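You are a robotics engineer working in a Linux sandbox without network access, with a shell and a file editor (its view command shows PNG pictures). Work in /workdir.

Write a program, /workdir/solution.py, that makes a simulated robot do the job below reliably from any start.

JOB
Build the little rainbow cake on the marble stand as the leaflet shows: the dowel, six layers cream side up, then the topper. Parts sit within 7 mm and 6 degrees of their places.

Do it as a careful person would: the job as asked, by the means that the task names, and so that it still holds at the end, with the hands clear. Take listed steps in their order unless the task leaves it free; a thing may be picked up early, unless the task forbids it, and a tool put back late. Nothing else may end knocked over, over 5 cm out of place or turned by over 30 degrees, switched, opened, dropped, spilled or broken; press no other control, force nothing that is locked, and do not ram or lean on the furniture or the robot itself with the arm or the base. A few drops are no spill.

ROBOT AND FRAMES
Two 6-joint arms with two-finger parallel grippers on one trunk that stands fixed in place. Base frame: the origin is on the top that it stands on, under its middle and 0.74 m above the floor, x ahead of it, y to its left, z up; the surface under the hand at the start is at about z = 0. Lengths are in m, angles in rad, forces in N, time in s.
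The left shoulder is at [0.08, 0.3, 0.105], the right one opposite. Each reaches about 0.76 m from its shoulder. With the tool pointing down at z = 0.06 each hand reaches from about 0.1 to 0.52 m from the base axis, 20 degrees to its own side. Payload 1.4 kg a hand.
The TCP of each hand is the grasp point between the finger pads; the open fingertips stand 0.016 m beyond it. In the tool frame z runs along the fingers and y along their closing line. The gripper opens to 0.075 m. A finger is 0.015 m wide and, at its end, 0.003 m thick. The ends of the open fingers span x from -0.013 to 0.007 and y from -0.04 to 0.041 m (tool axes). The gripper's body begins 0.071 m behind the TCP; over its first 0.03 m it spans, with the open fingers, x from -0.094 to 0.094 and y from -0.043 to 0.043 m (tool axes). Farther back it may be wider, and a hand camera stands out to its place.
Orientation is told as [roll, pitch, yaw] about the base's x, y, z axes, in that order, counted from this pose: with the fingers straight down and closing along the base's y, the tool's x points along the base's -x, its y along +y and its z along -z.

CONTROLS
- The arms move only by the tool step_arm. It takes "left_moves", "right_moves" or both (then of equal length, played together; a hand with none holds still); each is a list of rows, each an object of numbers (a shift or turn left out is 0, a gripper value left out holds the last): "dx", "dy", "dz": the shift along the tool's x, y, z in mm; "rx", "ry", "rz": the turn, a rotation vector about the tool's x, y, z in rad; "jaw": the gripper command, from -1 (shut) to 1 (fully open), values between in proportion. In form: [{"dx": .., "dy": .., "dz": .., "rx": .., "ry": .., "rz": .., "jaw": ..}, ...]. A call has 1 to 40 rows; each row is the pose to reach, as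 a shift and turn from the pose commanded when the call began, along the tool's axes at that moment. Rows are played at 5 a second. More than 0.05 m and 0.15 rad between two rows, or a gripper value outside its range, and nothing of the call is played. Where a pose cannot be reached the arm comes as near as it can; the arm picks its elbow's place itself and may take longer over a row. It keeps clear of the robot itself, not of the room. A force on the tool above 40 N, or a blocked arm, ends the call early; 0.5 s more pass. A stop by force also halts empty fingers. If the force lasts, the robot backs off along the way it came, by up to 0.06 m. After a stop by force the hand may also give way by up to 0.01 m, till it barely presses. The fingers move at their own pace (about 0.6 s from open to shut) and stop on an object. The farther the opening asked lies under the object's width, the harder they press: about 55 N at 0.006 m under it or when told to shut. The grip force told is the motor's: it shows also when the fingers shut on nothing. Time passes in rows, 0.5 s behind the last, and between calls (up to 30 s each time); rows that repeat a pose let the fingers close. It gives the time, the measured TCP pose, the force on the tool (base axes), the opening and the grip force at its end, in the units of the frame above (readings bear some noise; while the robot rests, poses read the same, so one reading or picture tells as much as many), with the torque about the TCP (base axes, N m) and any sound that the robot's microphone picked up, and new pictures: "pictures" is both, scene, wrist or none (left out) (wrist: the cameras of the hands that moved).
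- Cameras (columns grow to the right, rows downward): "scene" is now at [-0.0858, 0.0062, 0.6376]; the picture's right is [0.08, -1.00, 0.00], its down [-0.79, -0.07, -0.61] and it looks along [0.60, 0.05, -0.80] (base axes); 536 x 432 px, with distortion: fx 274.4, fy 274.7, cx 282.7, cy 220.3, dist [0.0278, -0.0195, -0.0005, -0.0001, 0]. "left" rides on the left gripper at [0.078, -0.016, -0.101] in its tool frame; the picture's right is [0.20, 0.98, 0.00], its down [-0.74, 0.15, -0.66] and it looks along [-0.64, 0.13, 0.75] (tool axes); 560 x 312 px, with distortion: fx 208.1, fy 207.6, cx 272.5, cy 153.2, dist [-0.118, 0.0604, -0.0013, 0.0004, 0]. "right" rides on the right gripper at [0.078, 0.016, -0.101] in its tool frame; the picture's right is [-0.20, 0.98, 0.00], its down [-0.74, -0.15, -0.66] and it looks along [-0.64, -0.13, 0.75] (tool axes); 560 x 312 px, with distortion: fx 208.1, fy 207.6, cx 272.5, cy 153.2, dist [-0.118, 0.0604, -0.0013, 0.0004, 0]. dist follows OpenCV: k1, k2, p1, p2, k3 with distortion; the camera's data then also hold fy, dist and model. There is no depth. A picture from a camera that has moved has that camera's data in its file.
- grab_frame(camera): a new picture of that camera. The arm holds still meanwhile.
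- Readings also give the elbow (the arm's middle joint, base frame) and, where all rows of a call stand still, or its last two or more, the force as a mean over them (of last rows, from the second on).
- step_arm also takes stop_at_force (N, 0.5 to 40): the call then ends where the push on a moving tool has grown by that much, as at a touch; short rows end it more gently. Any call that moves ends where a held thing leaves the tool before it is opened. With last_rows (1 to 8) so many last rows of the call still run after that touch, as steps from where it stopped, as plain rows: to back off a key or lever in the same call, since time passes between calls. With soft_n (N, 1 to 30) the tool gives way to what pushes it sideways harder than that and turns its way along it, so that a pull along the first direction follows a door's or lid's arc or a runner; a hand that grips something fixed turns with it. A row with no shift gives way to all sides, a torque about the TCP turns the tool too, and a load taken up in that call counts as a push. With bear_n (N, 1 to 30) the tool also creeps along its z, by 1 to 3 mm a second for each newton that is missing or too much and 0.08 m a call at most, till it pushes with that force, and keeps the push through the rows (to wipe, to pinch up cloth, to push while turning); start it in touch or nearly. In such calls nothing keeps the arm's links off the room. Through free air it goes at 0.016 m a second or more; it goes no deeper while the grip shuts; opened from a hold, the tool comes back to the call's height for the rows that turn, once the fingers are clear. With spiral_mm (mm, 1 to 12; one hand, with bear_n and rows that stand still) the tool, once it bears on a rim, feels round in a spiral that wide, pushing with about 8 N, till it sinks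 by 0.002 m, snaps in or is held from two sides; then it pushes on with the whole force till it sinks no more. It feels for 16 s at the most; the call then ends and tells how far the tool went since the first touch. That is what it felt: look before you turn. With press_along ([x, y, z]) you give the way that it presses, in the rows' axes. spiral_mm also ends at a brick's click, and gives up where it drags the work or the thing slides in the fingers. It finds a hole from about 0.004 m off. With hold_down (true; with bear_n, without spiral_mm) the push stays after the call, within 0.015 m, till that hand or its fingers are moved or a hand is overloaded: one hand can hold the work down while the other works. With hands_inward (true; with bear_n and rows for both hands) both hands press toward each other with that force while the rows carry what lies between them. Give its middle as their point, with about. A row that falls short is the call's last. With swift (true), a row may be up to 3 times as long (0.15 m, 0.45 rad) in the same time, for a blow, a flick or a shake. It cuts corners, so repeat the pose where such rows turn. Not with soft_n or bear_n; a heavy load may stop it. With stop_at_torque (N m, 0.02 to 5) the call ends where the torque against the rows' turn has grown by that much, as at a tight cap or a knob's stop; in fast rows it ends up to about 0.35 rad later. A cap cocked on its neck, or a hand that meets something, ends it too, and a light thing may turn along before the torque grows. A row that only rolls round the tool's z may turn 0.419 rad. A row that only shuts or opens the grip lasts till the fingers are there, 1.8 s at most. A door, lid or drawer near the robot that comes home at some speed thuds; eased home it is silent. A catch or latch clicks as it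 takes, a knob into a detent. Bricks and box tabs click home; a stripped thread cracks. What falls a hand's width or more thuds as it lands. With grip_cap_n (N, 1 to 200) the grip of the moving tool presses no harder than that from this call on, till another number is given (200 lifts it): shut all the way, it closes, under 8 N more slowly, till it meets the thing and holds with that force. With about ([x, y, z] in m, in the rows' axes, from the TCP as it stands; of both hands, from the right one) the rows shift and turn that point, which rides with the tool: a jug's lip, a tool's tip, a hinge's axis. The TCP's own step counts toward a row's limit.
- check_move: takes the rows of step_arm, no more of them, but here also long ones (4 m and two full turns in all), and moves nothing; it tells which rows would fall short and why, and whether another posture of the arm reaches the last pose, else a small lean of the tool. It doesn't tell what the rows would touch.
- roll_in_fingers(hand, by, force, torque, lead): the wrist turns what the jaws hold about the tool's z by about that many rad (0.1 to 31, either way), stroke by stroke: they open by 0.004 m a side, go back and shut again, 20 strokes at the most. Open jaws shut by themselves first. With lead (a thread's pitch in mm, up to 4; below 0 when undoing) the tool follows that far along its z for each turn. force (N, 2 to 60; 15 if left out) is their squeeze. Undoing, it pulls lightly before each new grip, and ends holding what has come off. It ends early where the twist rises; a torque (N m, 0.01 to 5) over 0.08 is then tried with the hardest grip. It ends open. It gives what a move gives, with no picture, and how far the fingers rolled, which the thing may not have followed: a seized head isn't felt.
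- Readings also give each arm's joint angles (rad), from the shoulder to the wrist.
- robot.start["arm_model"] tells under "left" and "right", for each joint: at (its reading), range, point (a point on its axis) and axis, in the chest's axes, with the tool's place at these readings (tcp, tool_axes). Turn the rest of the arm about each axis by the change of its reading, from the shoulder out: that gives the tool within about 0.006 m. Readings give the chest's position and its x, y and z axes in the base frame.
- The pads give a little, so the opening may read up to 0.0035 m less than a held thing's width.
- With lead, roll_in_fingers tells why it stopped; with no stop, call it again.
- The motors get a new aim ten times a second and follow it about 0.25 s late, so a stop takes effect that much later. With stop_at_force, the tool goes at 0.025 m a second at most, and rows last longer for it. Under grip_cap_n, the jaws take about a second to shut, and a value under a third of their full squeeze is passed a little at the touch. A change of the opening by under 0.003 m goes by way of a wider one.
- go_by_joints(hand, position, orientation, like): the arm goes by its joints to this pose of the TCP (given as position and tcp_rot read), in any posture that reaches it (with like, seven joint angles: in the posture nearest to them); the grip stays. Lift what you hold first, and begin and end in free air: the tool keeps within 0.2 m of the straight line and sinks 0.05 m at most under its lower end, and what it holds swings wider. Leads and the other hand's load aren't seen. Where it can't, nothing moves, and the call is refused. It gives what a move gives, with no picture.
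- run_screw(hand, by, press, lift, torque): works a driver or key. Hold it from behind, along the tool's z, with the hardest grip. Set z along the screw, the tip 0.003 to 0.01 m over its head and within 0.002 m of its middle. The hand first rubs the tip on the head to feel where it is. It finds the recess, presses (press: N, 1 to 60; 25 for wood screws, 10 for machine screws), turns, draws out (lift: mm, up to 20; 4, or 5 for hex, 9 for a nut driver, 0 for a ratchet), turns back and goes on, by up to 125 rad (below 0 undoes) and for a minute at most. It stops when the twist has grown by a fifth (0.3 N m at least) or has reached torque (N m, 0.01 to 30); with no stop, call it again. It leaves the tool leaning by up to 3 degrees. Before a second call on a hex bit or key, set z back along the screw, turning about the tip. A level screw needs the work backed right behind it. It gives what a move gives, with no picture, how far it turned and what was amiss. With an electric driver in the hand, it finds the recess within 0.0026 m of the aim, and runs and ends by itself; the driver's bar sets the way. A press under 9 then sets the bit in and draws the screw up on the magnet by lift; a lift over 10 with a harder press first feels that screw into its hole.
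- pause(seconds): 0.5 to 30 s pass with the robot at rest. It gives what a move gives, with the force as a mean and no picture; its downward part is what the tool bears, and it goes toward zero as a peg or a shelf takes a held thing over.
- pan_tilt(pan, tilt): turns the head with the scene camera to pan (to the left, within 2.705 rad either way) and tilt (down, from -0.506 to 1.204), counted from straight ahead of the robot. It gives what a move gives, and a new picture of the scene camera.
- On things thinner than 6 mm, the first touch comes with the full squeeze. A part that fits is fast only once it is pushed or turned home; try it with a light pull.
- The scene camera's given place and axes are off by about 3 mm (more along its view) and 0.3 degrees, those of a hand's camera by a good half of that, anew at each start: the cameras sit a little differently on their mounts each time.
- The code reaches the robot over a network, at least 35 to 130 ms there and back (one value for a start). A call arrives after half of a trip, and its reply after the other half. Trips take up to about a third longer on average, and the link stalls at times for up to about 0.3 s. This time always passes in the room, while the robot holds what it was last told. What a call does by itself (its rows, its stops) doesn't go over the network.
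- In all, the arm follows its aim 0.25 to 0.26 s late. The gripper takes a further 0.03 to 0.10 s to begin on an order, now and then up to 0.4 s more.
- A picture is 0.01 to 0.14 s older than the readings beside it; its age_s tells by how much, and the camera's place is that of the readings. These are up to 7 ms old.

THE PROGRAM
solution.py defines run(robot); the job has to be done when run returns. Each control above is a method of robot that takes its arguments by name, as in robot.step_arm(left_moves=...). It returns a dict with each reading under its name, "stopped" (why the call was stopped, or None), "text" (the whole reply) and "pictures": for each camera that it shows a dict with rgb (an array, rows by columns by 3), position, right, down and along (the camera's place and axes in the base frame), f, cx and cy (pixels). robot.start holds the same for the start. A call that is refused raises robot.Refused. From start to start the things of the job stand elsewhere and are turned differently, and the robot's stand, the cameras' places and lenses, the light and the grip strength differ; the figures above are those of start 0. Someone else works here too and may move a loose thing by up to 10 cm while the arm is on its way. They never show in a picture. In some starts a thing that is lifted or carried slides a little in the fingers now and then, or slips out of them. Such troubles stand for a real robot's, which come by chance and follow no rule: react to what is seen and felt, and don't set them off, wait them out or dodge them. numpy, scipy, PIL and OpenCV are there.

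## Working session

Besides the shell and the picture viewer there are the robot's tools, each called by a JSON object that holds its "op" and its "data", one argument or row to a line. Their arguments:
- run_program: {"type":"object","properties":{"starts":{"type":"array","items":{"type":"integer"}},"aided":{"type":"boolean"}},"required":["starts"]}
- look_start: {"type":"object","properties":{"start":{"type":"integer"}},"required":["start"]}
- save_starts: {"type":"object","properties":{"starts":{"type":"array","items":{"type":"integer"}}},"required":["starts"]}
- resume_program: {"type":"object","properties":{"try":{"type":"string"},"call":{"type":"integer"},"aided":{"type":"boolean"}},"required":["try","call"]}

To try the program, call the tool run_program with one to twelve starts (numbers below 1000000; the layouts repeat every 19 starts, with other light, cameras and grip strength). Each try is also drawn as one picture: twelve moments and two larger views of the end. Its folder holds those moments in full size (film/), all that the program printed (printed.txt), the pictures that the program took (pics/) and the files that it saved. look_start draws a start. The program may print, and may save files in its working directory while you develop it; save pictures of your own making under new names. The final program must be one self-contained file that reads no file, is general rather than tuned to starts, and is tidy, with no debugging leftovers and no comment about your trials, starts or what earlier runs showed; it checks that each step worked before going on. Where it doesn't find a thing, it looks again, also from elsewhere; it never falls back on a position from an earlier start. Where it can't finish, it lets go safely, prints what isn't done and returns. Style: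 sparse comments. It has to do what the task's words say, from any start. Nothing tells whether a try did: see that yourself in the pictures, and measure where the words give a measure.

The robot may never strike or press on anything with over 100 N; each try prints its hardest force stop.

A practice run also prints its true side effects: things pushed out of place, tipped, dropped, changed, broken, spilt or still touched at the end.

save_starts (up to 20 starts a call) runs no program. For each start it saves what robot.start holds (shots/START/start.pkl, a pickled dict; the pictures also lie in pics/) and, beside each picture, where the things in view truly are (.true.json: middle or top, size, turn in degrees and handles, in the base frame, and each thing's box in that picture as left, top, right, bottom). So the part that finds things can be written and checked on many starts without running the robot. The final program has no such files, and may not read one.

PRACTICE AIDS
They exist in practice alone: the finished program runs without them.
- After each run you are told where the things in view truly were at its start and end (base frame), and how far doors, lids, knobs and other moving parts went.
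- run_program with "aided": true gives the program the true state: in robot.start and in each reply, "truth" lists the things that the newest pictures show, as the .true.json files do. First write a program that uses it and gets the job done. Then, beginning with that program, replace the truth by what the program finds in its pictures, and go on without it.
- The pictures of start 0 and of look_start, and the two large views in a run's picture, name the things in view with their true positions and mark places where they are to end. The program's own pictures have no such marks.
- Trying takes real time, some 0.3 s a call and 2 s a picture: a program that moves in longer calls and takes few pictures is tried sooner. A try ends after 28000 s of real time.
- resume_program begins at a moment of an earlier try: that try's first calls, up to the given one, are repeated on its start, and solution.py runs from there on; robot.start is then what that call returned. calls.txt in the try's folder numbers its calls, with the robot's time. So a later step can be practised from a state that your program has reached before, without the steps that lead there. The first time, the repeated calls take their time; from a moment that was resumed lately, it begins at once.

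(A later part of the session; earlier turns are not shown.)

```bash
cd /workdir && cat src/find.py src/topper.py
```

```text
ORDER = ["purple", "blue", "green", "yellow", "orange", "red"]
# Logarithms of a sponge's colour over that of its cream, less their mean.
TINTS = {"purple": (0.03, -0.36, 0.33), "blue": (-0.40, -0.08, 0.48), "green": (-0.22, 0.38, -0.16),
         "yellow": (0.38, 0.27, -0.65), "orange": (0.58, 0.05, -0.63), "red": (0.63, -0.27, -0.36),
         "pink": (0.14, -0.16, 0.02), "brown": (0.24, 0.0, -0.24)}

BOARD = 0.008
BOARD_HALF, REST_HALF = np.array([0.37, 0.16, BOARD / 2]), np.array([0.06, 0.025, 0.019])
LAYER_R, LAYER_H, SPONGE_H, HOLE_R, BEADS, BEAD_RING = 0.028, 0.016, 0.0125, 0.006, 15, 0.0225
STAND_R, STAND_TOP, SOCKET = 0.075, 0.042, 0.0235
DOWEL_R, DOWEL_L, BORE_R = 0.005, 0.119, 0.0027
POLE = DOWEL_L - SOCKET
REST_TOP, REST_DOWEL_TOP = 0.038, 0.133
LEAFLET_W, LEAFLET_H, LEAFLET_SLOPE = 0.42, 0.265, 0.5

SPONGE = Lathe([(HOLE_R, 0), (LAYER_R, 0), (LAYER_R, SPONGE_H), (HOLE_R, SPONGE_H), (HOLE_R, 0), (0, 0)],
               [0, 0, 0, 2, 3])
CREAM_BAND = Lathe([(0.027, SPONGE_H), (0.026, 0.0147), (BEAD_RING, 0.0157), (0.019, 0.0147), (0.018, SPONGE_H)],
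                   [1] * 4)
CREAM = Balls(ring(BEAD_RING, 0.0128, BEADS), 0.0051, 0.0035, 1)


def pole(height):
    return Lathe([(DOWEL_R, 0), (DOWEL_R, height), (BORE_R, height), (0, height)], [4, 4, 5])


def layer_shape(cream, spike=0.0):
    return Shape([SPONGE, cream] + [pole(spike)] * (spike > 0), [(LAYER_R, 0), (LAYER_R, LAYER_H), (DOWEL_R, spike)])


LAYER = layer_shape(CREAM_BAND)


def sample(view, points, image=None):
    uv = view.project(points).astype(np.float32)
    flat = uv.reshape(len(uv), -1, 2)
    image = view.rgb if image is None else image
    values = cv2.remap(image, flat[..., 0], flat[..., 1], cv2.INTER_LINEAR, borderMode=cv2.BORDER_REPLICATE)
    return values.reshape(uv.shape[:-1] + image.shape[2:])


class Plan:
    """A picture laid out flat on a level plane over the table."""
    CELL = 0.0025

    def __init__(self, view, z):
        x, y = np.meshgrid(np.arange(0, 0.74, self.CELL), np.arange(-0.62, 0.66, self.CELL), indexing="ij")
        self.points = np.stack([x, y, np.full_like(x, z)], -1)
        self.rgb = blur(sample(view, self.points), 0.8)
        self.seen = view.inside(view.project(self.points)) & (sample(view, self.points, view.robot * 1.0) < 0.5)

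    def at(self, image, offsets):
        return np.stack([np.roll(image, -np.round(o[:2] / self.CELL).astype(int), (0, 1)) for o in np.array(offsets)])

    def peaks(self, score, floor):
        i, j = np.nonzero((score == ndimage.maximum_filter(score, 15)) & (score > floor) & self.seen)
        return [(self.points[i[k], j[k]], score[i[k], j[k]]) for k in np.argsort(-score[i, j])]


def layer_spots(view):
    """Pale rings round coloured middles; a tilted layer's ring looks narrower."""
    plan = Plan(view, BOARD + SPONGE_H)
    pale, plain = np.log(plan.rgb.min(-1) + 20), -2 * saturation(plan.rgb)
    inner, *outer = (np.array([plan.at(x, ring(r, 0, 12)) for x in (pale, plain)]) for r in (0.0095, 0.0175, 0.022))
    step = (np.array(outer) - inner).min(1).max(0)
    return [p for p, _ in plan.peaks(blur(np.sort(step, 0)[1:5].mean(0), 1), 0.06)[:16]]


def colour_name(colours):
    if 0 not in colours or 1 not in colours or saturation(colours[1]) > 0.42:
        return None
    tint = np.log(np.maximum(colours[0], 4) / np.maximum(colours[1], 4))
    dark, tint = tint.max() < -0.65, tint - tint.mean()
    name = max(TINTS, key=lambda n: unit(TINTS[n]) @ tint)
    strength = np.linalg.norm(tint)
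    if name in ("orange", "brown"):
        name = "brown" if dark else "orange"
    if unit(TINTS[name]) @ tint > 0.95 * strength and strength > 0.55 * np.linalg.norm(TINTS[name]):
        return name


def fit_layer(view, T, loose, hidden=False, spike=0.0, rough=True):
    radius = LAYER_R * view.f[0] / norm(T[:3, 3] - view.T[:3, 3]) * rough
    found = fit(view, layer_shape(CREAM_BAND, spike), T, (3, 2) if radius > 30 else (2, 1) if radius > 18 else (1,), loose, hidden)
    if found.match > 0.4:
        beads = sample(view, apply(found.T, ring(0.0215, 0.015, 120))).min(-1)
        spin = turn(UP, -np.angle(np.fft.rfft(beads)[BEADS]) / BEADS)
        found = fit(view, layer_shape(CREAM, spike), found.T @ pose(spin), (1,), loose, hidden)
    found.name = colour_name(found.colours)
    return found


def find_layers(view, room, loose=(0.03, 0.2)):
    """The layers that lie cream side up, by name."""
    layers = {}
    for p in layer_spots(view):
        found = fit_layer(view, pose(p=room.landing(view, p, SPONGE_H) - SPONGE_H * UP), loose)
        if found.name and found.match > max(0.75, layers[found.name].match if found.name in layers else 0):
            layers[found.name] = found
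    return layers


def find_stand(view):
    """The middle of the stand's top: a round edge with a dark hole in it."""
    plan = Plan(view, STAND_TOP)
    grey = np.log(plan.rgb.mean(-1) + 10)
    warm = np.log((plan.rgb[..., 0] + 10) / (plan.rgb[..., 2] + 10))
    inner, outer = ring(STAND_R - 0.004, 0, 36), ring(STAND_R + 0.004, 0, 36)
    edge = plan.at(grey, inner) - plan.at(grey, outer) + np.abs(plan.at(warm, inner) - plan.at(warm, outer))
    hole = plan.at(grey, ring(0.011, 0, 8)).min(0) - grey
    found = plan.peaks(np.clip(edge, -0.1, 0.25).mean(0) + 0.4 * np.clip(hole, 0, 0.3), 0.14)
    return found[0] if found else None


def woodiness(rgb):
    red, green, blue = np.moveaxis(np.log(rgb + 10), -1, 0)
    return np.clip((red - blue - 0.22) / 0.15, 0, 1) * (np.abs(green - 0.55 * red - 0.45 * blue) < 0.12)


def find_dowel(view):
    """Where a thin pale upright line rises from a wooden block."""
    plan = Plan(view, REST_TOP)
    pale = blur(np.log(np.where(view.robot, 150, view.rgb.min(-1)) + 10), 0.6)
    side = unit(np.cross(plan.points - view.T[:3, 3], UP)) * 0.011
    ridges = []
    for height in np.linspace(0.008, REST_DOWEL_TOP - REST_TOP - 0.008, 9):
        middle, left, right = (sample(view, plan.points + height * UP + k * side, pale) for k in (0, 1, -1))
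        ridges.append(np.tanh(4 * np.maximum(middle - np.maximum(left, right), -0.1)))
    wood = woodiness(plan.rgb)
    block = plan.at(wood, ring(0.018, 0, 12)).mean(0)
    found = plan.peaks(np.mean(ridges, 0) * np.minimum(block / 0.7, 1), 0.45)
    return found[0] if found else None


def rectangle(x, y):
    corners = [(x, y, 0), (-x, y, 0), (-x, -y, 0), (x, -y, 0)]
    return np.vstack([np.linspace(corners[i - 1], corners[i], n)[1:-1] for i, n in enumerate((6, 12, 6, 12))])


def find_rest(view, hole):
    """Pose of the wooden block round the dowel's hole."""
    def contrast(T):
        inner, outer = (sample(view, apply(T, rectangle(*REST_HALF[:2] + grown))) for grown in (-0.005, 0.005))
        own = np.median(inner, 0)
        return np.mean(np.minimum(norm(outer - own), 30) - norm(inner - own))

    return max((pose(turn(UP, a), hole + d) @ pose(p=0.03 * AHEAD) for a in circle(90)
                for d in np.vstack([np.zeros(3), ring(0.005, 0, 4)])), key=contrast) @ pose(p=-REST_HALF[2] * UP)


def find_board(view):
    """Pose of the grey rectangle on the wood."""
    plan, found = Plan(view, BOARD / 2), []
    wood = (woodiness(plan.rgb) - 0.5) * plan.seen
    for R in turn(UP, np.radians(np.arange(78, 103, 1.5))):
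        inner, outer = (plan.at(wood, rectangle(*BOARD_HALF[:2] + grown) @ R.T).mean(0) for grown in (-0.006, 0.006))
        found += [Fit(pose(R, p), score) for p, score in plan.peaks(blur(outer - inner, 1), 0.3)[:1]]
    return best_of(found)


def find_leaflet(view):
    """The middle of the leaflet's lower edge: paper behind it, wood before and beside it."""
    plan = Plan(view, 0.002)
    wood = woodiness(plan.rgb)
    half = LEAFLET_W / 2
    edge = [((0, y), (-0.008, 0)) for y in np.linspace(-half, half, 15)]
    lean = LEAFLET_SLOPE * np.array([1.0, 0, 0]) + UP
    score = np.mean([np.diff(plan.at(wood, [np.subtract(p, n), np.add(p, n)]), axis=0)[0] for p, n in edge], 0)
    picture = woodiness(blur(view.rgb, 0.8))
    for height in (0.01, 0.03, 0.05):
        for y in (-half, half):
            out, within = (sample(view, plan.points + height * lean + [0, y * k, 0], picture) for k in (1.04, 0.96))
            score = score + (out - within) / 6
    face = [height * lean + [0, y, 0] for height in (0.06, 0.14, 0.24) for y in np.linspace(-half, half, 5) * 0.9]
    score = score - 2 * np.mean([sample(view, plan.points + p, picture) for p in face], 0)
    score = score - (plan.points[..., 0] < 0.33)
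    found = plan.peaks(blur(score.astype(np.float32), 1), 0.5)
    return found[0] if found else None


def leaflet_corners(foot, grown=0.0):
    top = LEAFLET_H * (LEAFLET_SLOPE * np.array([1.0, 0, 0]) + UP)
    return np.array([foot + k * top + [0, y * (LEAFLET_W / 2 + grown), 0] for k in (0, 1) for y in (-1, 1)])


def masked(view, points):
    mask = np.zeros((view.h, view.w), np.uint8)
    corners = np.clip(view.project(points), -3000, 3000).round().astype(np.int32)
    return cv2.fillConvexPoly(mask, cv2.convexHull(corners), 1) > 0


STAND_HOLE = Shape([Lathe([(0.0062, 0), (0.0045, 0), (0, 0)], [0, 1])], [(0.0062, 0)])
BORE, BARE_TOP = (Shape([Lathe([(DOWEL_R, z), (DOWEL_R, 0), (BORE_R, 0), (0, 0)], [0, 0, 1])], [(DOWEL_R, z), (DOWEL_R, 0)])
                  for z in (-0.003, -0.02))
DOWEL = Shape([Lathe([(0, 0), (DOWEL_R, 0), (DOWEL_R, DOWEL_L), (0, DOWEL_L)], [0] * 3)],
              [(DOWEL_R, z) for z in np.linspace(0, DOWEL_L, 5)])
STAND = Shape([Lathe([(STAND_R, -0.009), (STAND_R, 0), (HOLE_R, 0), (0, 0)], [0, 0, 1])], [(STAND_R, -0.009), (STAND_R, 0)])
SPIKED_STAND = Shape([*STAND.parts, pole(POLE)], [(STAND_R, -0.009), (STAND_R, 0), (DOWEL_R, POLE)])


def dark_spot(view, p, radius, reach):
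    """The place near p, at its height, that is darkest against a ring round it."""
    steps = np.arange(-reach, reach, 0.0005)
    places = p + np.stack(np.meshgrid(steps, steps, 0), -1).reshape(-1, 1, 3)
    pale = np.log(view.rgb.min(-1) + 10)
    rim = np.sort(sample(view, places + ring(1.45 * radius, 0, 12), pale), 1)[:, :8].mean(1)
    depth = rim - np.log(sample(view, places + ring(0.4 * radius, 0, 6)).max(-1) + 10).mean(1)
    depth[~view.inside(view.project(places[:, 0]), 4) | (sample(view, places[:, 0], view.robot * 1.0) > 0.5)] = -1
    return places[depth.argmax(), 0]


def trace_dowel(view, T, start, reach, tilt, hidden=False):
    """Move the dowel across the line of sight onto a pale, even stripe between two edges."""
    heights, cell = np.arange(start + 0.003, DOWEL_L - 0.002, 0.001), DOWEL_R / 10
    middle = apply(T, heights.mean() * UP)
    side = unit(np.cross(T[:3, 2], middle - view.T[:3, 3]))
    half = int((reach + 0.06 * tilt) / cell) + 16
    points = apply(T, along(UP, heights))[:, None] + along(side, np.arange(-half, half + 1) * cell)
    strip = sample(view, points)
    free = (sample(view, points, (view.robot | hidden) * 1.0) < 0.5) & view.inside(view.project(points))
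    edge, rough = (norm(ndimage.gaussian_filter(np.log(strip + 10), (1.5, 1, 0), order)) for order in ((0, 1, 0), (1, 0, 0)))
    edge, rough = (edge / (edge + 0.025) - 0.3) * free, rough / (rough + 0.05)
    unlike = ndimage.uniform_filter1d((rough + 4 * np.maximum(saturation(strip) - 0.2, 0)) * free, 13, axis=1)
    score = np.roll(edge, 10, 1) + np.roll(edge, -10, 1) - unlike
    offset = slope = 0.0
    for span, step, lean in ((reach, cell, np.arange(-tilt, tilt + 0.005, 0.01)), (cell, cell / 5, np.linspace(-0.008, 0.008, 9))):
        offsets, slopes = grid(offset + np.arange(-span, span + step / 2, step), slope + lean)
        columns = half + (offsets[:, None] + slopes[:, None] * (heights - heights.mean())) / cell
        scores = ndimage.map_coordinates(score, np.broadcast_arrays(np.arange(len(heights)), columns), order=2).sum(1)
        scores /= max(free.mean(1).sum(), 5)
        best = (scores - 0.05 * (offsets / reach) ** 2 - 0.05 * (slopes / tilt) ** 2).argmax()
        offset, slope = offsets[best], slopes[best]
    R = swing(T[:3, 2], T[:3, 2] + slope * side) @ T[:3, :3]
    return Fit(pose(R, middle + offset * side - heights.mean() * R[:, 2]), match=scores[best])


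def slide_to_foot(view, T, level):
    """Move a standing dowel along the line of sight till it meets the wood at that level."""
    foot = apply(T, (level - T[2, 3]) * UP)
    near = unit((view.T[:3, 3] - foot) * [1, 1, 0]) * (DOWEL_R + 0.0012)
    points = foot + near + along(UP, np.arange(-0.016, 0.016, 0.0005))
    step = ndimage.gaussian_filter1d(saturation(sample(view, points)), 3, order=1)
    if step.min() > -0.012 or not view.inside(view.project(points)).all():
        return T
    return shifted(T, view.at_height(view.project(points[step.argmin()]), level) - near - foot)


def slide_to_end(view, T):
    """Move a hanging dowel along its length to the first edge across it."""
    near = unit((view.T[:3, 3] - T[:3, 3]) * [1, 1, 0]) * 0.8 * DOWEL_R
    shifts = along(T[:3, 2], np.arange(0.018, -0.022, -0.0005))
    points = (T[:3, 3] + near + shifts)[:, None] + along(np.cross(near, UP), np.linspace(-0.55, 0.55, 5))
    edge = norm(ndimage.gaussian_filter1d(np.log(sample(view, points) + 10).mean(1), 2, 0, 1))
    ends = np.flatnonzero((edge == ndimage.maximum_filter1d(edge, 7)) & (edge > max(0.014, 3 * np.percentile(edge, 25))))
    ends = ends[ends <= ends[:1].sum() + 17]
    return shifted(T, shifts[ends[edge[ends] > 0.4 * edge[ends].max()][0]]) if len(ends) else T


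def track_layer(view, name, T, reach, loose, hidden=False, spike=0.0):
    for guess, rough in itertools.product(seek(view, layer_shape(CREAM_BAND, spike), T, reach, hidden), (False, True)):
        found = fit_layer(view, guess.T, loose, hidden, spike, rough)
        if found.name == name and found.match > 0.62:
            return found


def find_socket(view, near, reach, hidden):
    for guess in seek(view, STAND, pose(p=near), reach, hidden):
        found = fit(view, STAND_HOLE, pose(p=dark_spot(view, guess.p, HOLE_R, 0.02)), (1,), ([0.003, 0.003, 1e-4], 1e-3), hidden)
        if found.match > 0.6:
            return found


def find_bare_top(view, near, reach, hidden):
    guess = best_of(seek(view, SPIKED_STAND, pose(p=near - POLE * UP), reach, hidden), 0.1)
    if guess:
        top = guess.p + POLE * UP
        if not sample(view, top[None], (view.robot | hidden) * 1.0):
            return Fit(fit(view, BARE_TOP, pose(p=top), (1,), (0.003, 1e-3), hidden).T, guess.match)
        return Fit(pose(p=near if norm(top - near) < 0.006 else top), guess.match)


def find_mouth(view, count, near, reach, hidden=False):
    """What takes the next part once so many are in place: the stand's hole or the dowel's upper end."""
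    if count == 0:
        return find_socket(view, near, reach, hidden)
    bare, down = POLE - (count - 1) * LAYER_H, pose(p=-DOWEL_L * UP)
    if count == 1:
        top = find_bare_top(view, near, reach, hidden)
    else:
        spike = bare + LAYER_H
        below = track_layer(view, ORDER[count - 2], pose(p=near - spike * UP), reach, (0.006, 0.006), hidden, spike)
        top = below and Fit(below.T @ pose(p=spike * UP), below.match)
    if top and count > len(ORDER):
        return fit(view, BORE, top.T, (1,), ([0.001, 0.001, 0.0003], 1e-3), hidden)
    return top and Fit(trace_dowel(view, top.T @ down, DOWEL_L - bare, 0.003, 0.03, hidden).T @ inv(down), top.match)


PIN_L, CLOUD_Z, CLOUD_R, ARCH_Z, ARCH_R, ARCH_T, TOPPER_H = 0.0225, 0.03, 0.0245, 0.0395, 0.0218, 0.0056, 0.061
TOPPER_MIDDLE = 0.036 * UP
BANDS = np.linspace(0.0043, ARCH_R, 7)
ARCH = Lathe([*((r, -ARCH_T / 2) for r in BANDS), *((r, ARCH_T / 2) for r in BANDS[::-1]), (BANDS[0], -ARCH_T / 2)],
             [3, 4, 5, 6, 7, 8, 8, 8, 7, 6, 5, 4, 3, 3], pose(turn(AHEAD, np.pi / 2), ARCH_Z * UP), -0.012)
CLOUD = Lathe([(0, PIN_L), (0.0235, PIN_L), (CLOUD_R, 0.0265), (0.0234, 0.0303), (0.021, 0.033), (0.0146, 0.0384), (0, 0.0404)],
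              [1, 0, 0, 0, 0, 0])
TOPPER = Shape([ARCH, CLOUD, Lathe([(0, 0), (0.0017, 0.003), (0.0017, PIN_L)], [2, 2])],
               [(0.0003, 0), (0.024, PIN_L), (CLOUD_R, 0.03)])
TOPPER.hull = np.vstack([TOPPER.hull] + [apply(ARCH.frame, ring(ARCH_R, side * ARCH_T / 2, 20)[:11]) for side in (1, -1)])
ON_PIN, ON_ARCH = np.radians(44), np.radians(124)


def tipped(toward, tilt, spin):
    return turn(UP, toward) @ turn(LEFT, tilt) @ turn(UP, spin)


RESTING = np.vstack([tipped(*grid([0], [0], circle(12, np.pi))), tipped(*grid(circle(10), [ON_PIN / 2], circle(6, np.pi))),
                     tipped(*grid(circle(18), [ON_PIN], circle(6, np.pi))), tipped(*grid(circle(24), [ON_ARCH], [np.pi / 2]))])


def hues(rgb):
    """How plain, how red and how green or blue each pixel is."""
    red, green, blue = np.moveaxis(np.log(rgb + 10), -1, 0)
    return np.clip([(0.36 - saturation(rgb)) / 0.14, (red - 1.4 * green + 0.4 * blue - 0.2) / 0.35,
                    (np.maximum(green, blue) - red - 0.08) / 0.2], 0, 1)


def guess_topper(view, middle, reach, hidden, turns=RESTING):
    """Poses near a place, best first, whose outline and colours agree with the picture."""
    cell, half = 0.002, 19
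    ray = middle - view.T[:3, 3]
    side = unit(np.cross(ray, UP))
    steps = np.arange(-half - reach // cell, half + reach // cell + 1) * cell
    plane = middle + along(side, steps) + along(np.cross(unit(ray), side), steps)[:, None]
    pixel = norm(ray) / view.f[0] / cell
    rgb = sample(view, plane, blur(view.rgb, max(0.5 / pixel, 0.3)))
    free = (sample(view, plane, (view.robot | hidden) * 1.0) < 0.5) & view.inside(view.project(plane))
    shown = (np.vstack([hues(rgb), edge_tensor(np.log(rgb + 25), 0.06)[1:], [free]]) * free).astype(np.float32)
    inner = np.abs(steps) < (half + 0.5) * cell
    rays = unit(plane[inner][:, inner] - view.T[:3, 3])
    guesses = []
    for R in turns:
        paint = TOPPER.cast(TOPPER_MIDDLE - ray @ R, rays.reshape(-1, 3) @ R)[2].reshape(rays.shape[:2])
        kinds = np.stack([np.isin(paint, k) for k in ((0, 1), (8,), (3, 4, 5), (6, 7))], -1)
        kinds = blur(kinds.astype(np.float32), max(0.7 * pixel, 0.6))
        cloud, red, cool, warm = np.moveaxis(kinds, -1, 0)
        _, *edges = 0.8 * edge_tensor(kinds, 0.2)
        plain = 0.5 * (cloud - red - warm)
        drawn = [plain, 2 * red - cloud, 2 * cool - cloud, 2 * edges[0], 2 * edges[1],
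                 -0.8 * np.maximum(plain, 0) - 0.7 * (red ** 2 + cool ** 2) - edges[0] ** 2 - edges[1] ** 2]
        score = sum(cv2.matchTemplate(a, b.astype(np.float32), cv2.TM_CCORR) for a, b in zip(shown, drawn))
        i, j = np.unravel_index(score.argmax(), score.shape)
        guesses.append(Fit(pose(R, plane[i + half, j + half] - R @ TOPPER_MIDDLE), match=score[i, j]))
    return sorted(guesses, key=lambda guess: -guess.match)


def find_cloth(view, hidden):
    """A solid round the widest cluster of red stripes."""
    plan = Plan(view, 0.02)
    red = (hues(plan.rgb)[1] > 0.4) & plan.seen & (sample(view, plan.points, hidden * 1.0) < 0.5)
    labels = ndimage.label(ndimage.distance_transform_edt(~red) * plan.CELL < 0.022)[0] * red
    sizes = np.bincount(labels[red], minlength=1)
    if sizes.max() * plan.CELL ** 2 > 0.0015:
        middle, size, angle = cv2.minAreaRect(plan.points[labels == sizes.argmax(), :2].astype(np.float32))
        if max(size) > 0.09:
            return Box(pose(turn(UP, np.radians(angle)), (*middle, 0.03)), np.r_[np.divide(size, 2), 0.03])


def topper_spots(view, hidden):
    """Small things on the table with edges all round, most likely first."""
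    free = ~(view.robot | hidden)
    whole, a, b = (blur(x * free, 4) for x in edge_tensor(np.log(blur(view.rgb, 0.7) + 25), 0.08))
    plan = Plan(view, 0.03)
    roundness = sample(view, plan.points, whole - 0.8 * np.hypot(a, b) + blur(hues(view.rgb)[1] * free, 4))
    lone = roundness - plan.at(roundness, ring(0.06, 0, 16)).mean(0)
    return [p for p, _ in plan.peaks(lone * (plan.points[..., 0] > 0.1), 0.03)[:8]]


def find_topper(view, room, hidden):
    spots = sorted(topper_spots(view, hidden), key=lambda p: -guess_topper(view, p, 0.024, hidden, RESTING[::5])[0].match)
    best = best_of([guess_topper(view, p, 0.024, hidden)[0] for p in spots[:4]], 90)
    if best:
        log('topper guess', mm(best.p), round(best.match))
        middle = apply(best.T, TOPPER_MIDDLE)
        height = middle[2] - apply(best.T, TOPPER.hull)[:, 2].min()
        return Fit(shifted(best.T, room.landing(view, middle, height) - middle), best.match)


def follow_pin(view, T):
    """Swing the topper about its cloud onto the brown line that runs out from under it, and end the pin there."""
    middle, side = apply(T, CLOUD_Z * UP), unit(np.cross(T[:3, 2], T[:3, 3] - view.T[:3, 3]))
    swings, lengths = np.arange(-0.3, 0.3, 0.01), np.arange(0.006, CLOUD_Z + 0.005, 0.0005)
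    axes = unit(T[:3, 2] + along(side, swings))
    points = middle - axes[:, None] * lengths[:, None]
    brown = blur(np.log(view.rgb + 10) @ np.float32([0, 1, -1.6]), 0.6)
    own, left, right = (sample(view, points + k * 0.0032 * side, brown) for k in (0, 1, -1))
    eye = apply(inv(T), view.T[:3, 3])
    behind = np.isin(TOPPER.cast(eye, apply(inv(T), points).reshape(-1, 3) - eye)[2], (0, 1)).reshape(own.shape)
    free = ~behind & (sample(view, points, view.robot * 1.0) < 0.5)
    scores = np.cumsum((np.tanh(3 * np.maximum(own - np.maximum(left, right), 0)) - 0.3) * free, 1)
    scores -= 30 * swings[:, None] ** 2 + ((lengths - CLOUD_Z) / 0.004) ** 2
    i, j = np.unravel_index(scores.argmax(), scores.shape)
    log('   pin', round(scores[i, j], 1), round(swings[i], 2), mm(lengths[j] - CLOUD_Z), free[i, :j].sum() / 2)
    return pose(swing(T[:3, 2], axes[i]) @ T[:3, :3], points[i, j]) if scores[i, j] > 6 else T


def track_topper(view, T, reach):
    """One picture doesn't tell how the topper leans toward the camera: that is left as it is."""
    side = unit(np.cross(T[:3, 2], T[:3, 3] - view.T[:3, 3]))
    fits = [fit(view, TOPPER, guess.T, (1,), (0.003, 0.04), locked=side) for guess in seek(view, TOPPER, T, reach)]
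    found = best_of(fits, 0.45)
    return found and Fit(follow_pin(view, found.T), found.match)
```

```bash
cd /workdir && cat src/arm.py src/cam.py src/rec.py
```

```text
# One finger's outline in the tool's axes, y counted from its pad.
TIP_BACK, TIP_PAD, TIP_OUT = (-0.0065, 0, 0.016), (0.0063, 0, 0.016), (0.0063, 0.0027, 0.016)
WAIST, SHOULDER, BACK = (0.0068, 0.0071, -0.0114), (0.0069, 0.0232, -0.05), (-0.0463, 0, -0.04)
ROOT_PAD, ROOT_OUT, ROOT_BACK = (0.007, 0, -0.071), (0.007, 0.025, -0.071), (-0.068, 0, -0.071)
WIDE, NARROW, PALM = 0.075, 0.004, -0.066
# The command's lead at which each joint breaks free; the signs keep the tool's own swing small.
STICTION = np.array([0.012, 0.024, -0.027, 0.026, 0.022, 0.016])
WEIGHTS = np.array([0, 0, 11, 7, 2.5, 4, 8])
LEVERS = (np.triu(np.tile(WEIGHTS, (7, 1))) - np.diag(np.cumsum(WEIGHTS[::-1])[::-1]))[:6]
ERROR_MEAN = np.r_[np.zeros(18), [-0.004, -0.001, -0.001, -0.004, -0.004, -0.005], np.zeros(6)]
ERROR_SPREAD = np.repeat([0.05, 0.05, 0.02, 0.02, 0.008, 0.008, 0.002, 0.002, 0.001, 0.004], 3)


def on_finger(points, opening, side):
    return (np.array(points) + [0, opening / 2, 0]) * [1, side, 1]


def hand_points():
    """Points on the shut hand's surface in the tool's axes, and how each moves as it opens."""
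    edges = [(TIP_BACK, ROOT_BACK), (TIP_PAD, ROOT_PAD), (TIP_OUT, WAIST), (WAIST, SHOULDER), (SHOULDER, ROOT_OUT),
             ((-0.0065, 0.0027, 0.016), (-0.075, 0.022, -0.071)), (ROOT_OUT, (-0.075, 0.022, -0.071))]
    finger = np.vstack([np.linspace(a, b, 1 + int(norm(np.subtract(a, b)) / 0.016), False) for a, b in edges])
    body = grid(np.linspace(-0.094, 0.007, 5), np.linspace(-0.045, 0.045, 4), (-0.07, -0.1)).T
    wrist = np.vstack([ring(0.04, z, 8) - [0.044, 0, 0] for z in (-0.13, -0.165, -0.2)])
    camera = np.vstack([grid((0.07, 0.097), (-0.03, 0, 0.03), (-0.09, -0.125)).T, grid((0.03, 0.05), [0], [-0.105]).T])
    points = np.vstack([finger, finger * [1, -1, 1], body, wrist, camera])
    return points, along(LEFT, np.repeat([0.5, -0.5, 0], [len(finger), len(finger), len(points) - 2 * len(finger)]))


HAND, HAND_OPENS = hand_points()


class Arm:
    """One arm. Joint angles are as read; tool() and solve() add the errors that the pictures have shown."""

    def __init__(self, side, start):
        chest = pose(np.array(start["chest axes"]).T, start["chest position"])
        self.side, self.chain = side, Chain(start["arm_model"][side], chest)
        self.errors, self.aim, self.load = ERROR_MEAN.copy(), None, np.zeros((0, 3))
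        self.read(start)
        self.lens = View(start["pictures"][side])
        self.told_mount = self.mount = inv(self.chain.fk(self.q)) @ self.lens.told
        self.droop = np.array([0.002, 0.002, 0.006, 0, 0, 0.001])

    def read(self, reply):
        axes = Rotation.from_euler("xyz", reply[self.side + "_tcp_rot"]).as_matrix() @ TOOL_DOWN
        self.q = self.chain.ik(pose(axes, reply[self.side + "_position"]))
        self.opening = reply[self.side + "_opening"]
        self.lag = np.zeros(6) if self.aim is None else np.clip((self.aim - self.q) / np.abs(0.6 * STICTION), -1, 1)

    def terms(self, q, lag=0.0):
        """How zero offset, gain, sag and backlash add to the joint angles."""
        T, points, axes = self.chain.frames(q)
        masses = np.concatenate([points, apply(T, [-0.035, 0, -0.09])[..., None, :]], -2)
        torque = (np.cross(UP, LEVERS @ masses) * axes).sum(-1)
        return np.stack(np.broadcast_arrays(1.0, q - self.chain.at, torque, lag), -2)

    def slack(self, terms):
        return (terms * self.errors[:24].reshape(4, 6)).sum(-2)

    def twist(self):
        return pose(rot(self.errors[27:]), self.errors[24:27])

    def tool(self, q=None):
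        q, lag = (self.q, self.lag) if q is None else (q, 0.0)
        return self.chain.fk(q + self.slack(self.terms(q, lag))) @ self.twist()

    def solve(self, T, margin=0.07):
        """Joint angles for a pose or a stack of them; NaN where they are out of reach."""
        q = true = self.chain.ik(T @ inv(self.twist()))
        for _ in range(3):
            q = true - self.slack(self.terms(q))
        return np.where(self.leeway(q).min(-1, keepdims=True) > margin, q, np.nan)

    def leeway(self, q):
        return np.minimum(q - np.maximum(self.chain.low, [-1.6, -1.3, 0.3, -2, 0.25, -3]),
                          np.minimum(self.chain.high, [2.0, 2, 2.8, 2, 2.9, 3]) - q)

    def strain(self, q):
        tight = np.maximum(1 - self.leeway(q) / [0.3, 0.3, 0.6, 0.3, 0.3, 0.3], 0)
        strain = (tight ** 2).sum(-1) + 0.6 * (q[..., 4] - np.pi / 2) ** 2 + 0.2 * q[..., 5] ** 2
        return np.where(np.isnan(strain), np.inf, strain)

    def body(self, q, opening=None):
        """Points on the hand, the links and the load, in the base frame."""
        T, joints = self.tool(q), self.chain.frames(q)[1]
        spine = np.concatenate([np.linspace(joints[..., i, :], joints[..., i + 1, :], 5, axis=-2) for i in (1, 2)], -2)
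        links = (spine[..., None, :] + 0.04 * np.vstack([np.eye(3), -np.eye(3)])).reshape(q.shape[:-1] + (60, 3))
        hand = HAND + np.multiply.outer(self.opening if opening is None else opening, HAND_OPENS)
        return np.concatenate([apply(T, hand), links, apply(T, self.load)], -2)

    def own_mask(self, opening):
        mask = np.zeros((self.lens.h, self.lens.w), np.uint8)
        pieces = [[TIP_BACK, TIP_PAD, TIP_OUT, WAIST, ROOT_PAD, ROOT_BACK], [WAIST, SHOULDER, ROOT_OUT, ROOT_PAD, BACK]]
        pieces = [on_finger(p, opening, side) for p in pieces for side in (1, -1)]
        for piece in pieces + [grid((0.007, -0.07), (-0.05, 0.05), (PALM, -0.1)).T]:
            corners = self.lens.pixels(apply(inv(self.mount), piece)).round().astype(np.int32)
            cv2.fillConvexPoly(mask, cv2.convexHull(corners), 1)
        return cv2.dilate(mask, np.ones((5, 5))) > 0

    def view(self, picture):
        view = View(picture)
        self.q = self.chain.ik(view.told @ inv(self.told_mount))
        view.arm, view.q, view.lag, view.opening = self, self.q, self.lag, self.opening
        view.T = self.tool() @ self.mount
        view.robot |= self.own_mask(self.opening)
        return view

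    def find_mount(self, views):
        """Shift the camera on its mount till the fingers' edges lie where the pictures show them."""
        edges = [(BACK, TIP_BACK, 6), (TIP_PAD, TIP_OUT, 2), (TIP_OUT, WAIST, 3), (WAIST, SHOULDER, 5)]
        points, ahead = [], []
        for side in (1, -1):
            for a, b, n in edges:
                a, b = on_finger([a, b], views[0].opening, side)
                points.extend(np.linspace(a, b, n + 2)[1:-1])
                ahead.extend([unit(b - a) * side * 1e-4] * n)

        def drawn(shift, offset=0):
            return self.lens.pixels(apply(inv(shifted(self.told_mount, shift * 1e-3)), np.add(points, offset)))

        shift = np.zeros(3)
        for reach in (9, 4):
            uv = drawn(shift)
            normal = unit(drawn(shift, ahead) - uv)[:, ::-1] * [1, -1]
            steps = np.arange(-reach, reach, 0.25)
            u, v = np.moveaxis(uv[:, None] + steps[:, None] * normal[:, None], -1, 0).astype(np.float32)
            profile = np.mean([cv2.remap(view.rgb.max(-1), u, v, cv2.INTER_LINEAR) for view in views], 0)
            seen = uv + steps[ndimage.gaussian_filter1d(profile, 3, order=1).argmax(1), None] * normal
            shift = least_squares(lambda s: np.r_[((drawn(s) - seen) * normal).sum(1) / 0.4, s / 1.5], shift,
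                                  loss="soft_l1").x
        self.mount = shifted(self.told_mount, shift * 1e-3)


class Calibration:
    """Fits both arms' errors and the places of landmarks to all that the hand cameras have seen."""

    def __init__(self, arms):
        self.arms, self.sightings = arms, []
        self.mean, self.spread = np.tile(ERROR_MEAN, 2), np.tile(ERROR_SPREAD, 2)
        self.x = self.mean.copy()

    def landmark(self, p, spread):
        self.mean, self.spread, self.x = np.r_[self.mean, p], np.r_[self.spread, spread], np.r_[self.x, p]
        return slice(len(self.x) - 3, len(self.x))

    def add(self, view, marks):
        """marks: (landmark, place as the view shows it, whether its size told its distance)."""
        if marks:
            marks = [(mark, apply(inv(view.T), p), ranged) for mark, p, ranged in marks]
            self.sightings.append((view.arm, view.q, view.arm.terms(view.q, view.lag), marks))

    def solve(self, tolerances=(20, 8, 4, 4)):
        for tolerance in tolerances:
            H = np.diag(self.spread ** -2)
            g = H @ (self.mean - self.x)
            for arm, q, terms, marks in self.sightings:
                T, joints = arm.chain.jacobian(q + arm.slack(terms))
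                camera, first = T @ arm.twist() @ arm.mount, 30 * self.arms.index(arm)
                effects = np.c_[np.tile(joints, 4) * terms.ravel(), np.kron(np.eye(2), T[:3, :3])]
                J, miss, play = np.zeros((3 * len(marks), len(self.x))), [], []
                for rows, (mark, local, ranged) in zip(np.split(J, len(marks)), marks):
                    far, ray = norm(local), unit(camera[:3, :3] @ local)
                    depth = np.outer(ray, ray)
                    W = (np.eye(3) - depth) / (0.002 * far) + ranged * depth / (0.025 * far ** 2 + 0.005 * far)
                    p = apply(camera, local if ranged else unit(local) * norm(self.x[mark] - camera[:3, 3]))
                    W /= np.sqrt(1 + (norm(W @ (self.x[mark] - p)) / tolerance) ** 2)
                    moved = W @ np.c_[np.eye(3), np.cross(p - T[:3, 3], np.eye(3))]
                    rows[:, first:first + 30], rows[:, mark] = moved @ effects, -W
                    miss.extend(W @ (self.x[mark] - p))
                    play.extend(moved @ joints * 0.0015)
                weighted = J.T @ np.linalg.inv(np.eye(len(J)) + np.dot(play, np.transpose(play)))
                H, g = H + weighted @ J, g + weighted @ miss
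            self.x = self.x + np.linalg.solve(H, g)
            self.arms[0].errors, self.arms[1].errors = self.x[:30], self.x[30:60]


class Trouble(Exception):
    """A step did not work."""


class Rig:
    """Plays joint paths through step_arm and keeps track of what was commanded."""

    def __init__(self, robot):
        self.robot = robot
        self.arms = [Arm(side, robot.start) for side in ("left", "right")]

    def other(self, arm):
        return self.arms[1 - self.arms.index(arm)]

    def call(self, control, **arguments):
        try:
            reply = getattr(self.robot, control)(**arguments)
        except self.robot.Refused as refusal:
            raise Trouble(f"refused: {refusal}") from refusal
        for arm in self.arms:
            arm.read(reply)
        return reply

    def anchor(self, arm, q):
        """Command an absolute pose, so that the rows that follow have a known origin."""
        arm.aim = np.clip(q, arm.chain.low + 0.01, arm.chain.high - 0.01)
        T = arm.chain.fk(arm.aim)
        angles = Rotation.from_matrix(T[:3, :3] @ TOOL_DOWN).as_euler("xyz")
        self.call("go_by_joints", hand=arm.side, position=T[:3, 3].tolist(), orientation=angles.tolist(),
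                  like=np.insert(arm.aim, 2, 0).tolist())

    def play(self, paths, opening=None):
        """Follow a path for each arm; the fingers go to the opening over the last rows."""
        if any(np.isnan(path).any() for path in paths.values()):
            raise Trouble("a move is out of reach")
        count = max(len(path) for path in paths.values())
        for first in range(0, count, 40):
            moves, before, numbers = {}, [arm.aim for arm in paths], range(first, min(first + 40, count))
            for arm, path in paths.items():
                path = np.take(path, numbers, 0, mode="clip")
                steps, arm.aim = inv(arm.chain.fk(arm.aim)) @ arm.chain.fk(path), path[-1]
                rows = np.c_[steps[:, :3, 3] * 1000, rotvec(steps[:, :3, :3])].tolist()
                for number, row in zip(numbers, rows):
                    row += [] if opening is None or number < count - 4 else [float(2 * opening / WIDE - 1)]
                moves[arm.side + "_moves"] = [dict(zip(("dx", "dy", "dz", "rx", "ry", "rz", "jaw"), row)) for row in rows]
            try:
                reply = self.call("step_arm", **moves)
            except Trouble:
                for arm, aim in zip(paths, before):
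                    arm.aim = aim
                raise
            if reply["stopped"] or "out of reach" in reply["text"]:
                for arm in paths:
                    self.anchor(arm, arm.q)
                raise Trouble(reply["stopped"] or "a move fell short")

    def move(self, arm, *paths, opening=None):
        self.play({arm: np.vstack(paths)}, opening)

    def settle(self, arm, *paths):
        """Follow the paths, then let a dying swing leave the joints at their end despite friction."""
        rows = np.vstack(paths)
        aim = rows[-1] - arm.droop
        self.move(arm, rows[:-1], shaken([aim] * 18, 1.25, 0.45), aim)
        arm.droop += 0.4 * np.clip(np.nan_to_num(arm.solve(arm.tool(), -1) - rows[-1]), -0.006, 0.006)

    def glide(self, arm, goal, step=0.008):
        self.move(arm, shaken(line(arm, arm.tool(), goal, step)))

    def grip(self, arm, opening):
        self.move(arm, [arm.aim] * 2, opening=opening)

    def look(self, arm):
        return arm.view(self.robot.grab_frame(camera=arm.side)["pictures"][arm.side])

    def overlook(self, pan):
        return View(self.call("pan_tilt", pan=pan, tilt=0.95)["pictures"]["scene"])


def spaced(arm, corners, step=0.035, angle=0.11):
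    """Joint rows through these corners, no farther apart than a row may be."""
    rows = []
    for a, b in zip(corners, corners[1:]):
        poses = arm.chain.fk(np.linspace(a, b, 9))
        moves = inv(poses[:-1]) @ poses[1:]
        most = max(norm(moves[:, :3, 3]).max() / step, norm(rotvec(moves[:, :3, :3])).max() / angle)
        rows.extend(np.linspace(a, b, int(np.ceil(8 * most - 0.02)) + 1)[1:])
    return np.array(rows[:-1] + [corners[-1]])


def line(arm, start, goal, step=0.008):
    """Joint rows that carry the tool straight from one pose to another."""
    shift, twist = goal[:3, 3] - start[:3, 3], rotvec(goal[:3, :3] @ start[:3, :3].T)
    parts = np.linspace(0, 1, 2 + int(max(norm(shift) / step, norm(twist) / 0.03)))[1:]
    return arm.solve(pose(turn(twist, parts) @ start[:3, :3], start[:3, 3] + along(shift, parts)), 0.03)


def shaken(rows, first=1.0, last=1.0):
    """The same rows with a swing laid over them that keeps the joints from sticking."""
    sides = (-1) ** (np.arange(len(rows)) // 2)
    return np.vstack([rows + along(STICTION, np.linspace(first, last, len(rows)) * sides), rows[-1]])


def blur(image, sigma):
    return cv2.GaussianBlur(image, (0, 0), sigma, borderType=cv2.BORDER_REPLICATE)


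def saturation(rgb):
    return (rgb.max(-1) - rgb.min(-1)) / (rgb.max(-1) + 10)


def balanced(rgb):
    """The picture with its pale, plain areas brought to one tint and brightness."""
    some, tint = blur(rgb, 1.5)[::4, ::4], [1.04, 1.0, 0.96]
    white = np.percentile(some.min(-1), 90) + 1
    plain = some[(saturation(some) < 0.22) & (some.min(-1) > 0.6 * white)]
    cast = np.median(np.vstack([plain / plain.mean(-1, keepdims=True), [tint] * 500]), 0)
    return rgb * (tint / cast * np.clip(170 / white, 0.8, 1.4)).astype(np.float32)


class View:
    """One picture with its lens; T is the camera's pose in the base frame."""

    def __init__(self, picture):
        self.rgb = balanced(np.asarray(picture["rgb"], np.float32))
        self.h, self.w = self.rgb.shape[:2]
        self.f = np.array([picture["f"], picture.get("fy", picture["f"])])
        self.c = np.array([picture["cx"], picture["cy"]])
        self.dist = np.array(picture.get("dist", np.zeros(5)), float)
        axes = np.array([picture["right"], picture["down"], picture["along"]]).T
        self.told = pose(Rotation.from_matrix(axes).as_matrix(), picture["position"])
        self.T, self.arm = self.told, None
        self.robot = self.dark_masses()

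    def dark_masses(self):
        """Mask of the robot's black parts."""
        smooth = blur(self.rgb, 0.8)
        high, low = smooth.max(-1), smooth.min(-1)
        dark = ((high < 0.5 * np.percentile(low, 90)) & (high - low < 0.2 * high + 4)).astype(np.uint8)
        _, labels, stats, _ = cv2.connectedComponentsWithStats(cv2.morphologyEx(dark, cv2.MORPH_OPEN, np.ones((3, 3))))
        large = stats[:, cv2.CC_STAT_AREA] > 700
        large[0] = False
        return cv2.dilate(large[labels].astype(np.uint8), np.ones((5, 5))) > 0

    def pixels(self, local):
        x, y = np.moveaxis(np.clip(local[..., :2] / np.maximum(local[..., 2:], 1e-3), -3, 3), -1, 0)
        k1, k2, p1, p2, k3 = self.dist
        r2 = x * x + y * y
        k = 1 + r2 * (k1 + r2 * (k2 + r2 * k3))
        u = x * k + 2 * p1 * x * y + p2 * (r2 + 2 * x * x)
        v = y * k + p1 * (r2 + 2 * y * y) + 2 * p2 * x * y
        return np.stack([u, v], -1) * self.f + self.c

    def project(self, points):
        return self.pixels(apply(inv(self.T), points))

    def rays(self, uv):
        """Unit rays in the camera's axes."""
        uv = np.asarray(uv, float)
        K = np.array([[self.f[0], 0, self.c[0]], [0, self.f[1], self.c[1]], [0, 0, 1]])
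        xy = cv2.undistortPoints(uv.reshape(-1, 1, 2), K, self.dist).reshape(uv.shape)
        return unit(np.concatenate([xy, np.ones(uv.shape[:-1] + (1,))], -1))

    def at_height(self, uv, z):
        d = self.rays(uv) @ self.T[:3, :3].T
        return self.T[:3, 3] + d * (z - self.T[2, 3]) / d[..., 2:]

    def inside(self, uv, margin=0):
        return np.all((uv >= margin) & (uv <= np.array([self.w, self.h]) - 1 - margin), -1)


import pickle, traceback, time as _time
np.set_printoptions(precision=4, suppress=True, linewidth=200)
def mm(x): return (np.asarray(x, float) * 1000).round(1).tolist()
_LOG = open('log.txt', 'w')
_REC = None
def log(*a):
    print('[%d %.0fs]' % (_REC.n, _REC.t), *a, file=_LOG, flush=True)
class Recorder:
    def __init__(s, robot):
        global _REC
        s.robot, s.start, s.Refused, s.n, s.t = robot, robot.start, robot.Refused, 0, robot.start['t']
        s.f = open('rec.pkl', 'wb'); s.truth = {}; s.dump('start', {}, robot.start); _REC = s
    def dump(s, name, k, r):
        r = dict(r)
        for t in r.get('truth') or []: s.truth[t['name']] = t
        if r.get('pictures'):
            r['pictures'] = {c: {**p, 'rgb': cv2.imencode('.png', np.asarray(p['rgb']))[1]} for c, p in r['pictures'].items()}
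        pickle.dump((name, k, r), s.f); s.f.flush()
    def __getattr__(s, name):
        def call(**k):
            s.n += 1
            try: r = getattr(s.robot, name)(**k)
            except s.Refused as e:
                s.dump(name, k, {'refused': str(e)}); log('REFUSED', name, e); raise
            s.t = r.get('t', s.t); s.dump(name, k, r)
            odd = [l for l in r['text'].split('\n') if not l.startswith(('t:', 'left_', 'right_', 'chest', 'head', 'truth', 'pictures')) and 'joints allow' not in l and l != 'taken']
            if odd or r.get('stopped'): log('NOTE', name, r.get('stopped'), str(odd)[:400])
            return r
        return call
_run = run
def run(robot):
    t0 = _time.time()
    try:
        if robot.start['t'] > 1: resumed(Recorder(robot)).build()
        else: _run(Recorder(robot))
    except Exception: log(traceback.format_exc()); print(traceback.format_exc()[-600:])
    log('real', round(_time.time() - t0), 'cpu', round(_time.process_time()))
def truth(part):
    t = _REC.truth.get({'dowel': 'cake dowel', 'topper': 'rainbow topper'}.get(part.name, part.name + ' sponge layer'))
    return ('TRUE', [round(x * 1000) for x in t['centre']], t.get('tilt'), t.get('yaw')) if t else ''

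import sys, types, glob
def _register():
    m = sys.modules['sol'] = types.ModuleType('sol')
    for k, v in list(globals().items()):
        if isinstance(v, type) and v.__module__ in (Recorder.__module__, 'sol') and v is not Recorder: v.__module__ = 'sol'; setattr(m, k, v)
def checkpoint(b):
    _register(); robot = b.rig.robot; b.rig.robot = b.views = None
    pickle.dump((b, _REC.truth), open('state_%.1f.pkl' % _REC.t, 'wb')); b.rig.robot = robot
    log('CHECKPOINT')
def resumed(robot):
    _register()
    f = min(glob.glob('/workdir/runs/*/state_*.pkl'), key=lambda f: abs(float(f.split('state_')[1][:-4]) - robot.start['t']))
    log('resume', f); b, _REC.truth = pickle.load(open(f, 'rb')); b.rig.robot = robot
    return b

_TROUBLES = [0]; _MAXT = 2
def trouble_hook(b):
    _TROUBLES[0] += 1; checkpoint(b)
    if _TROUBLES[0] >= _MAXT: raise RuntimeError('too many troubles')
```

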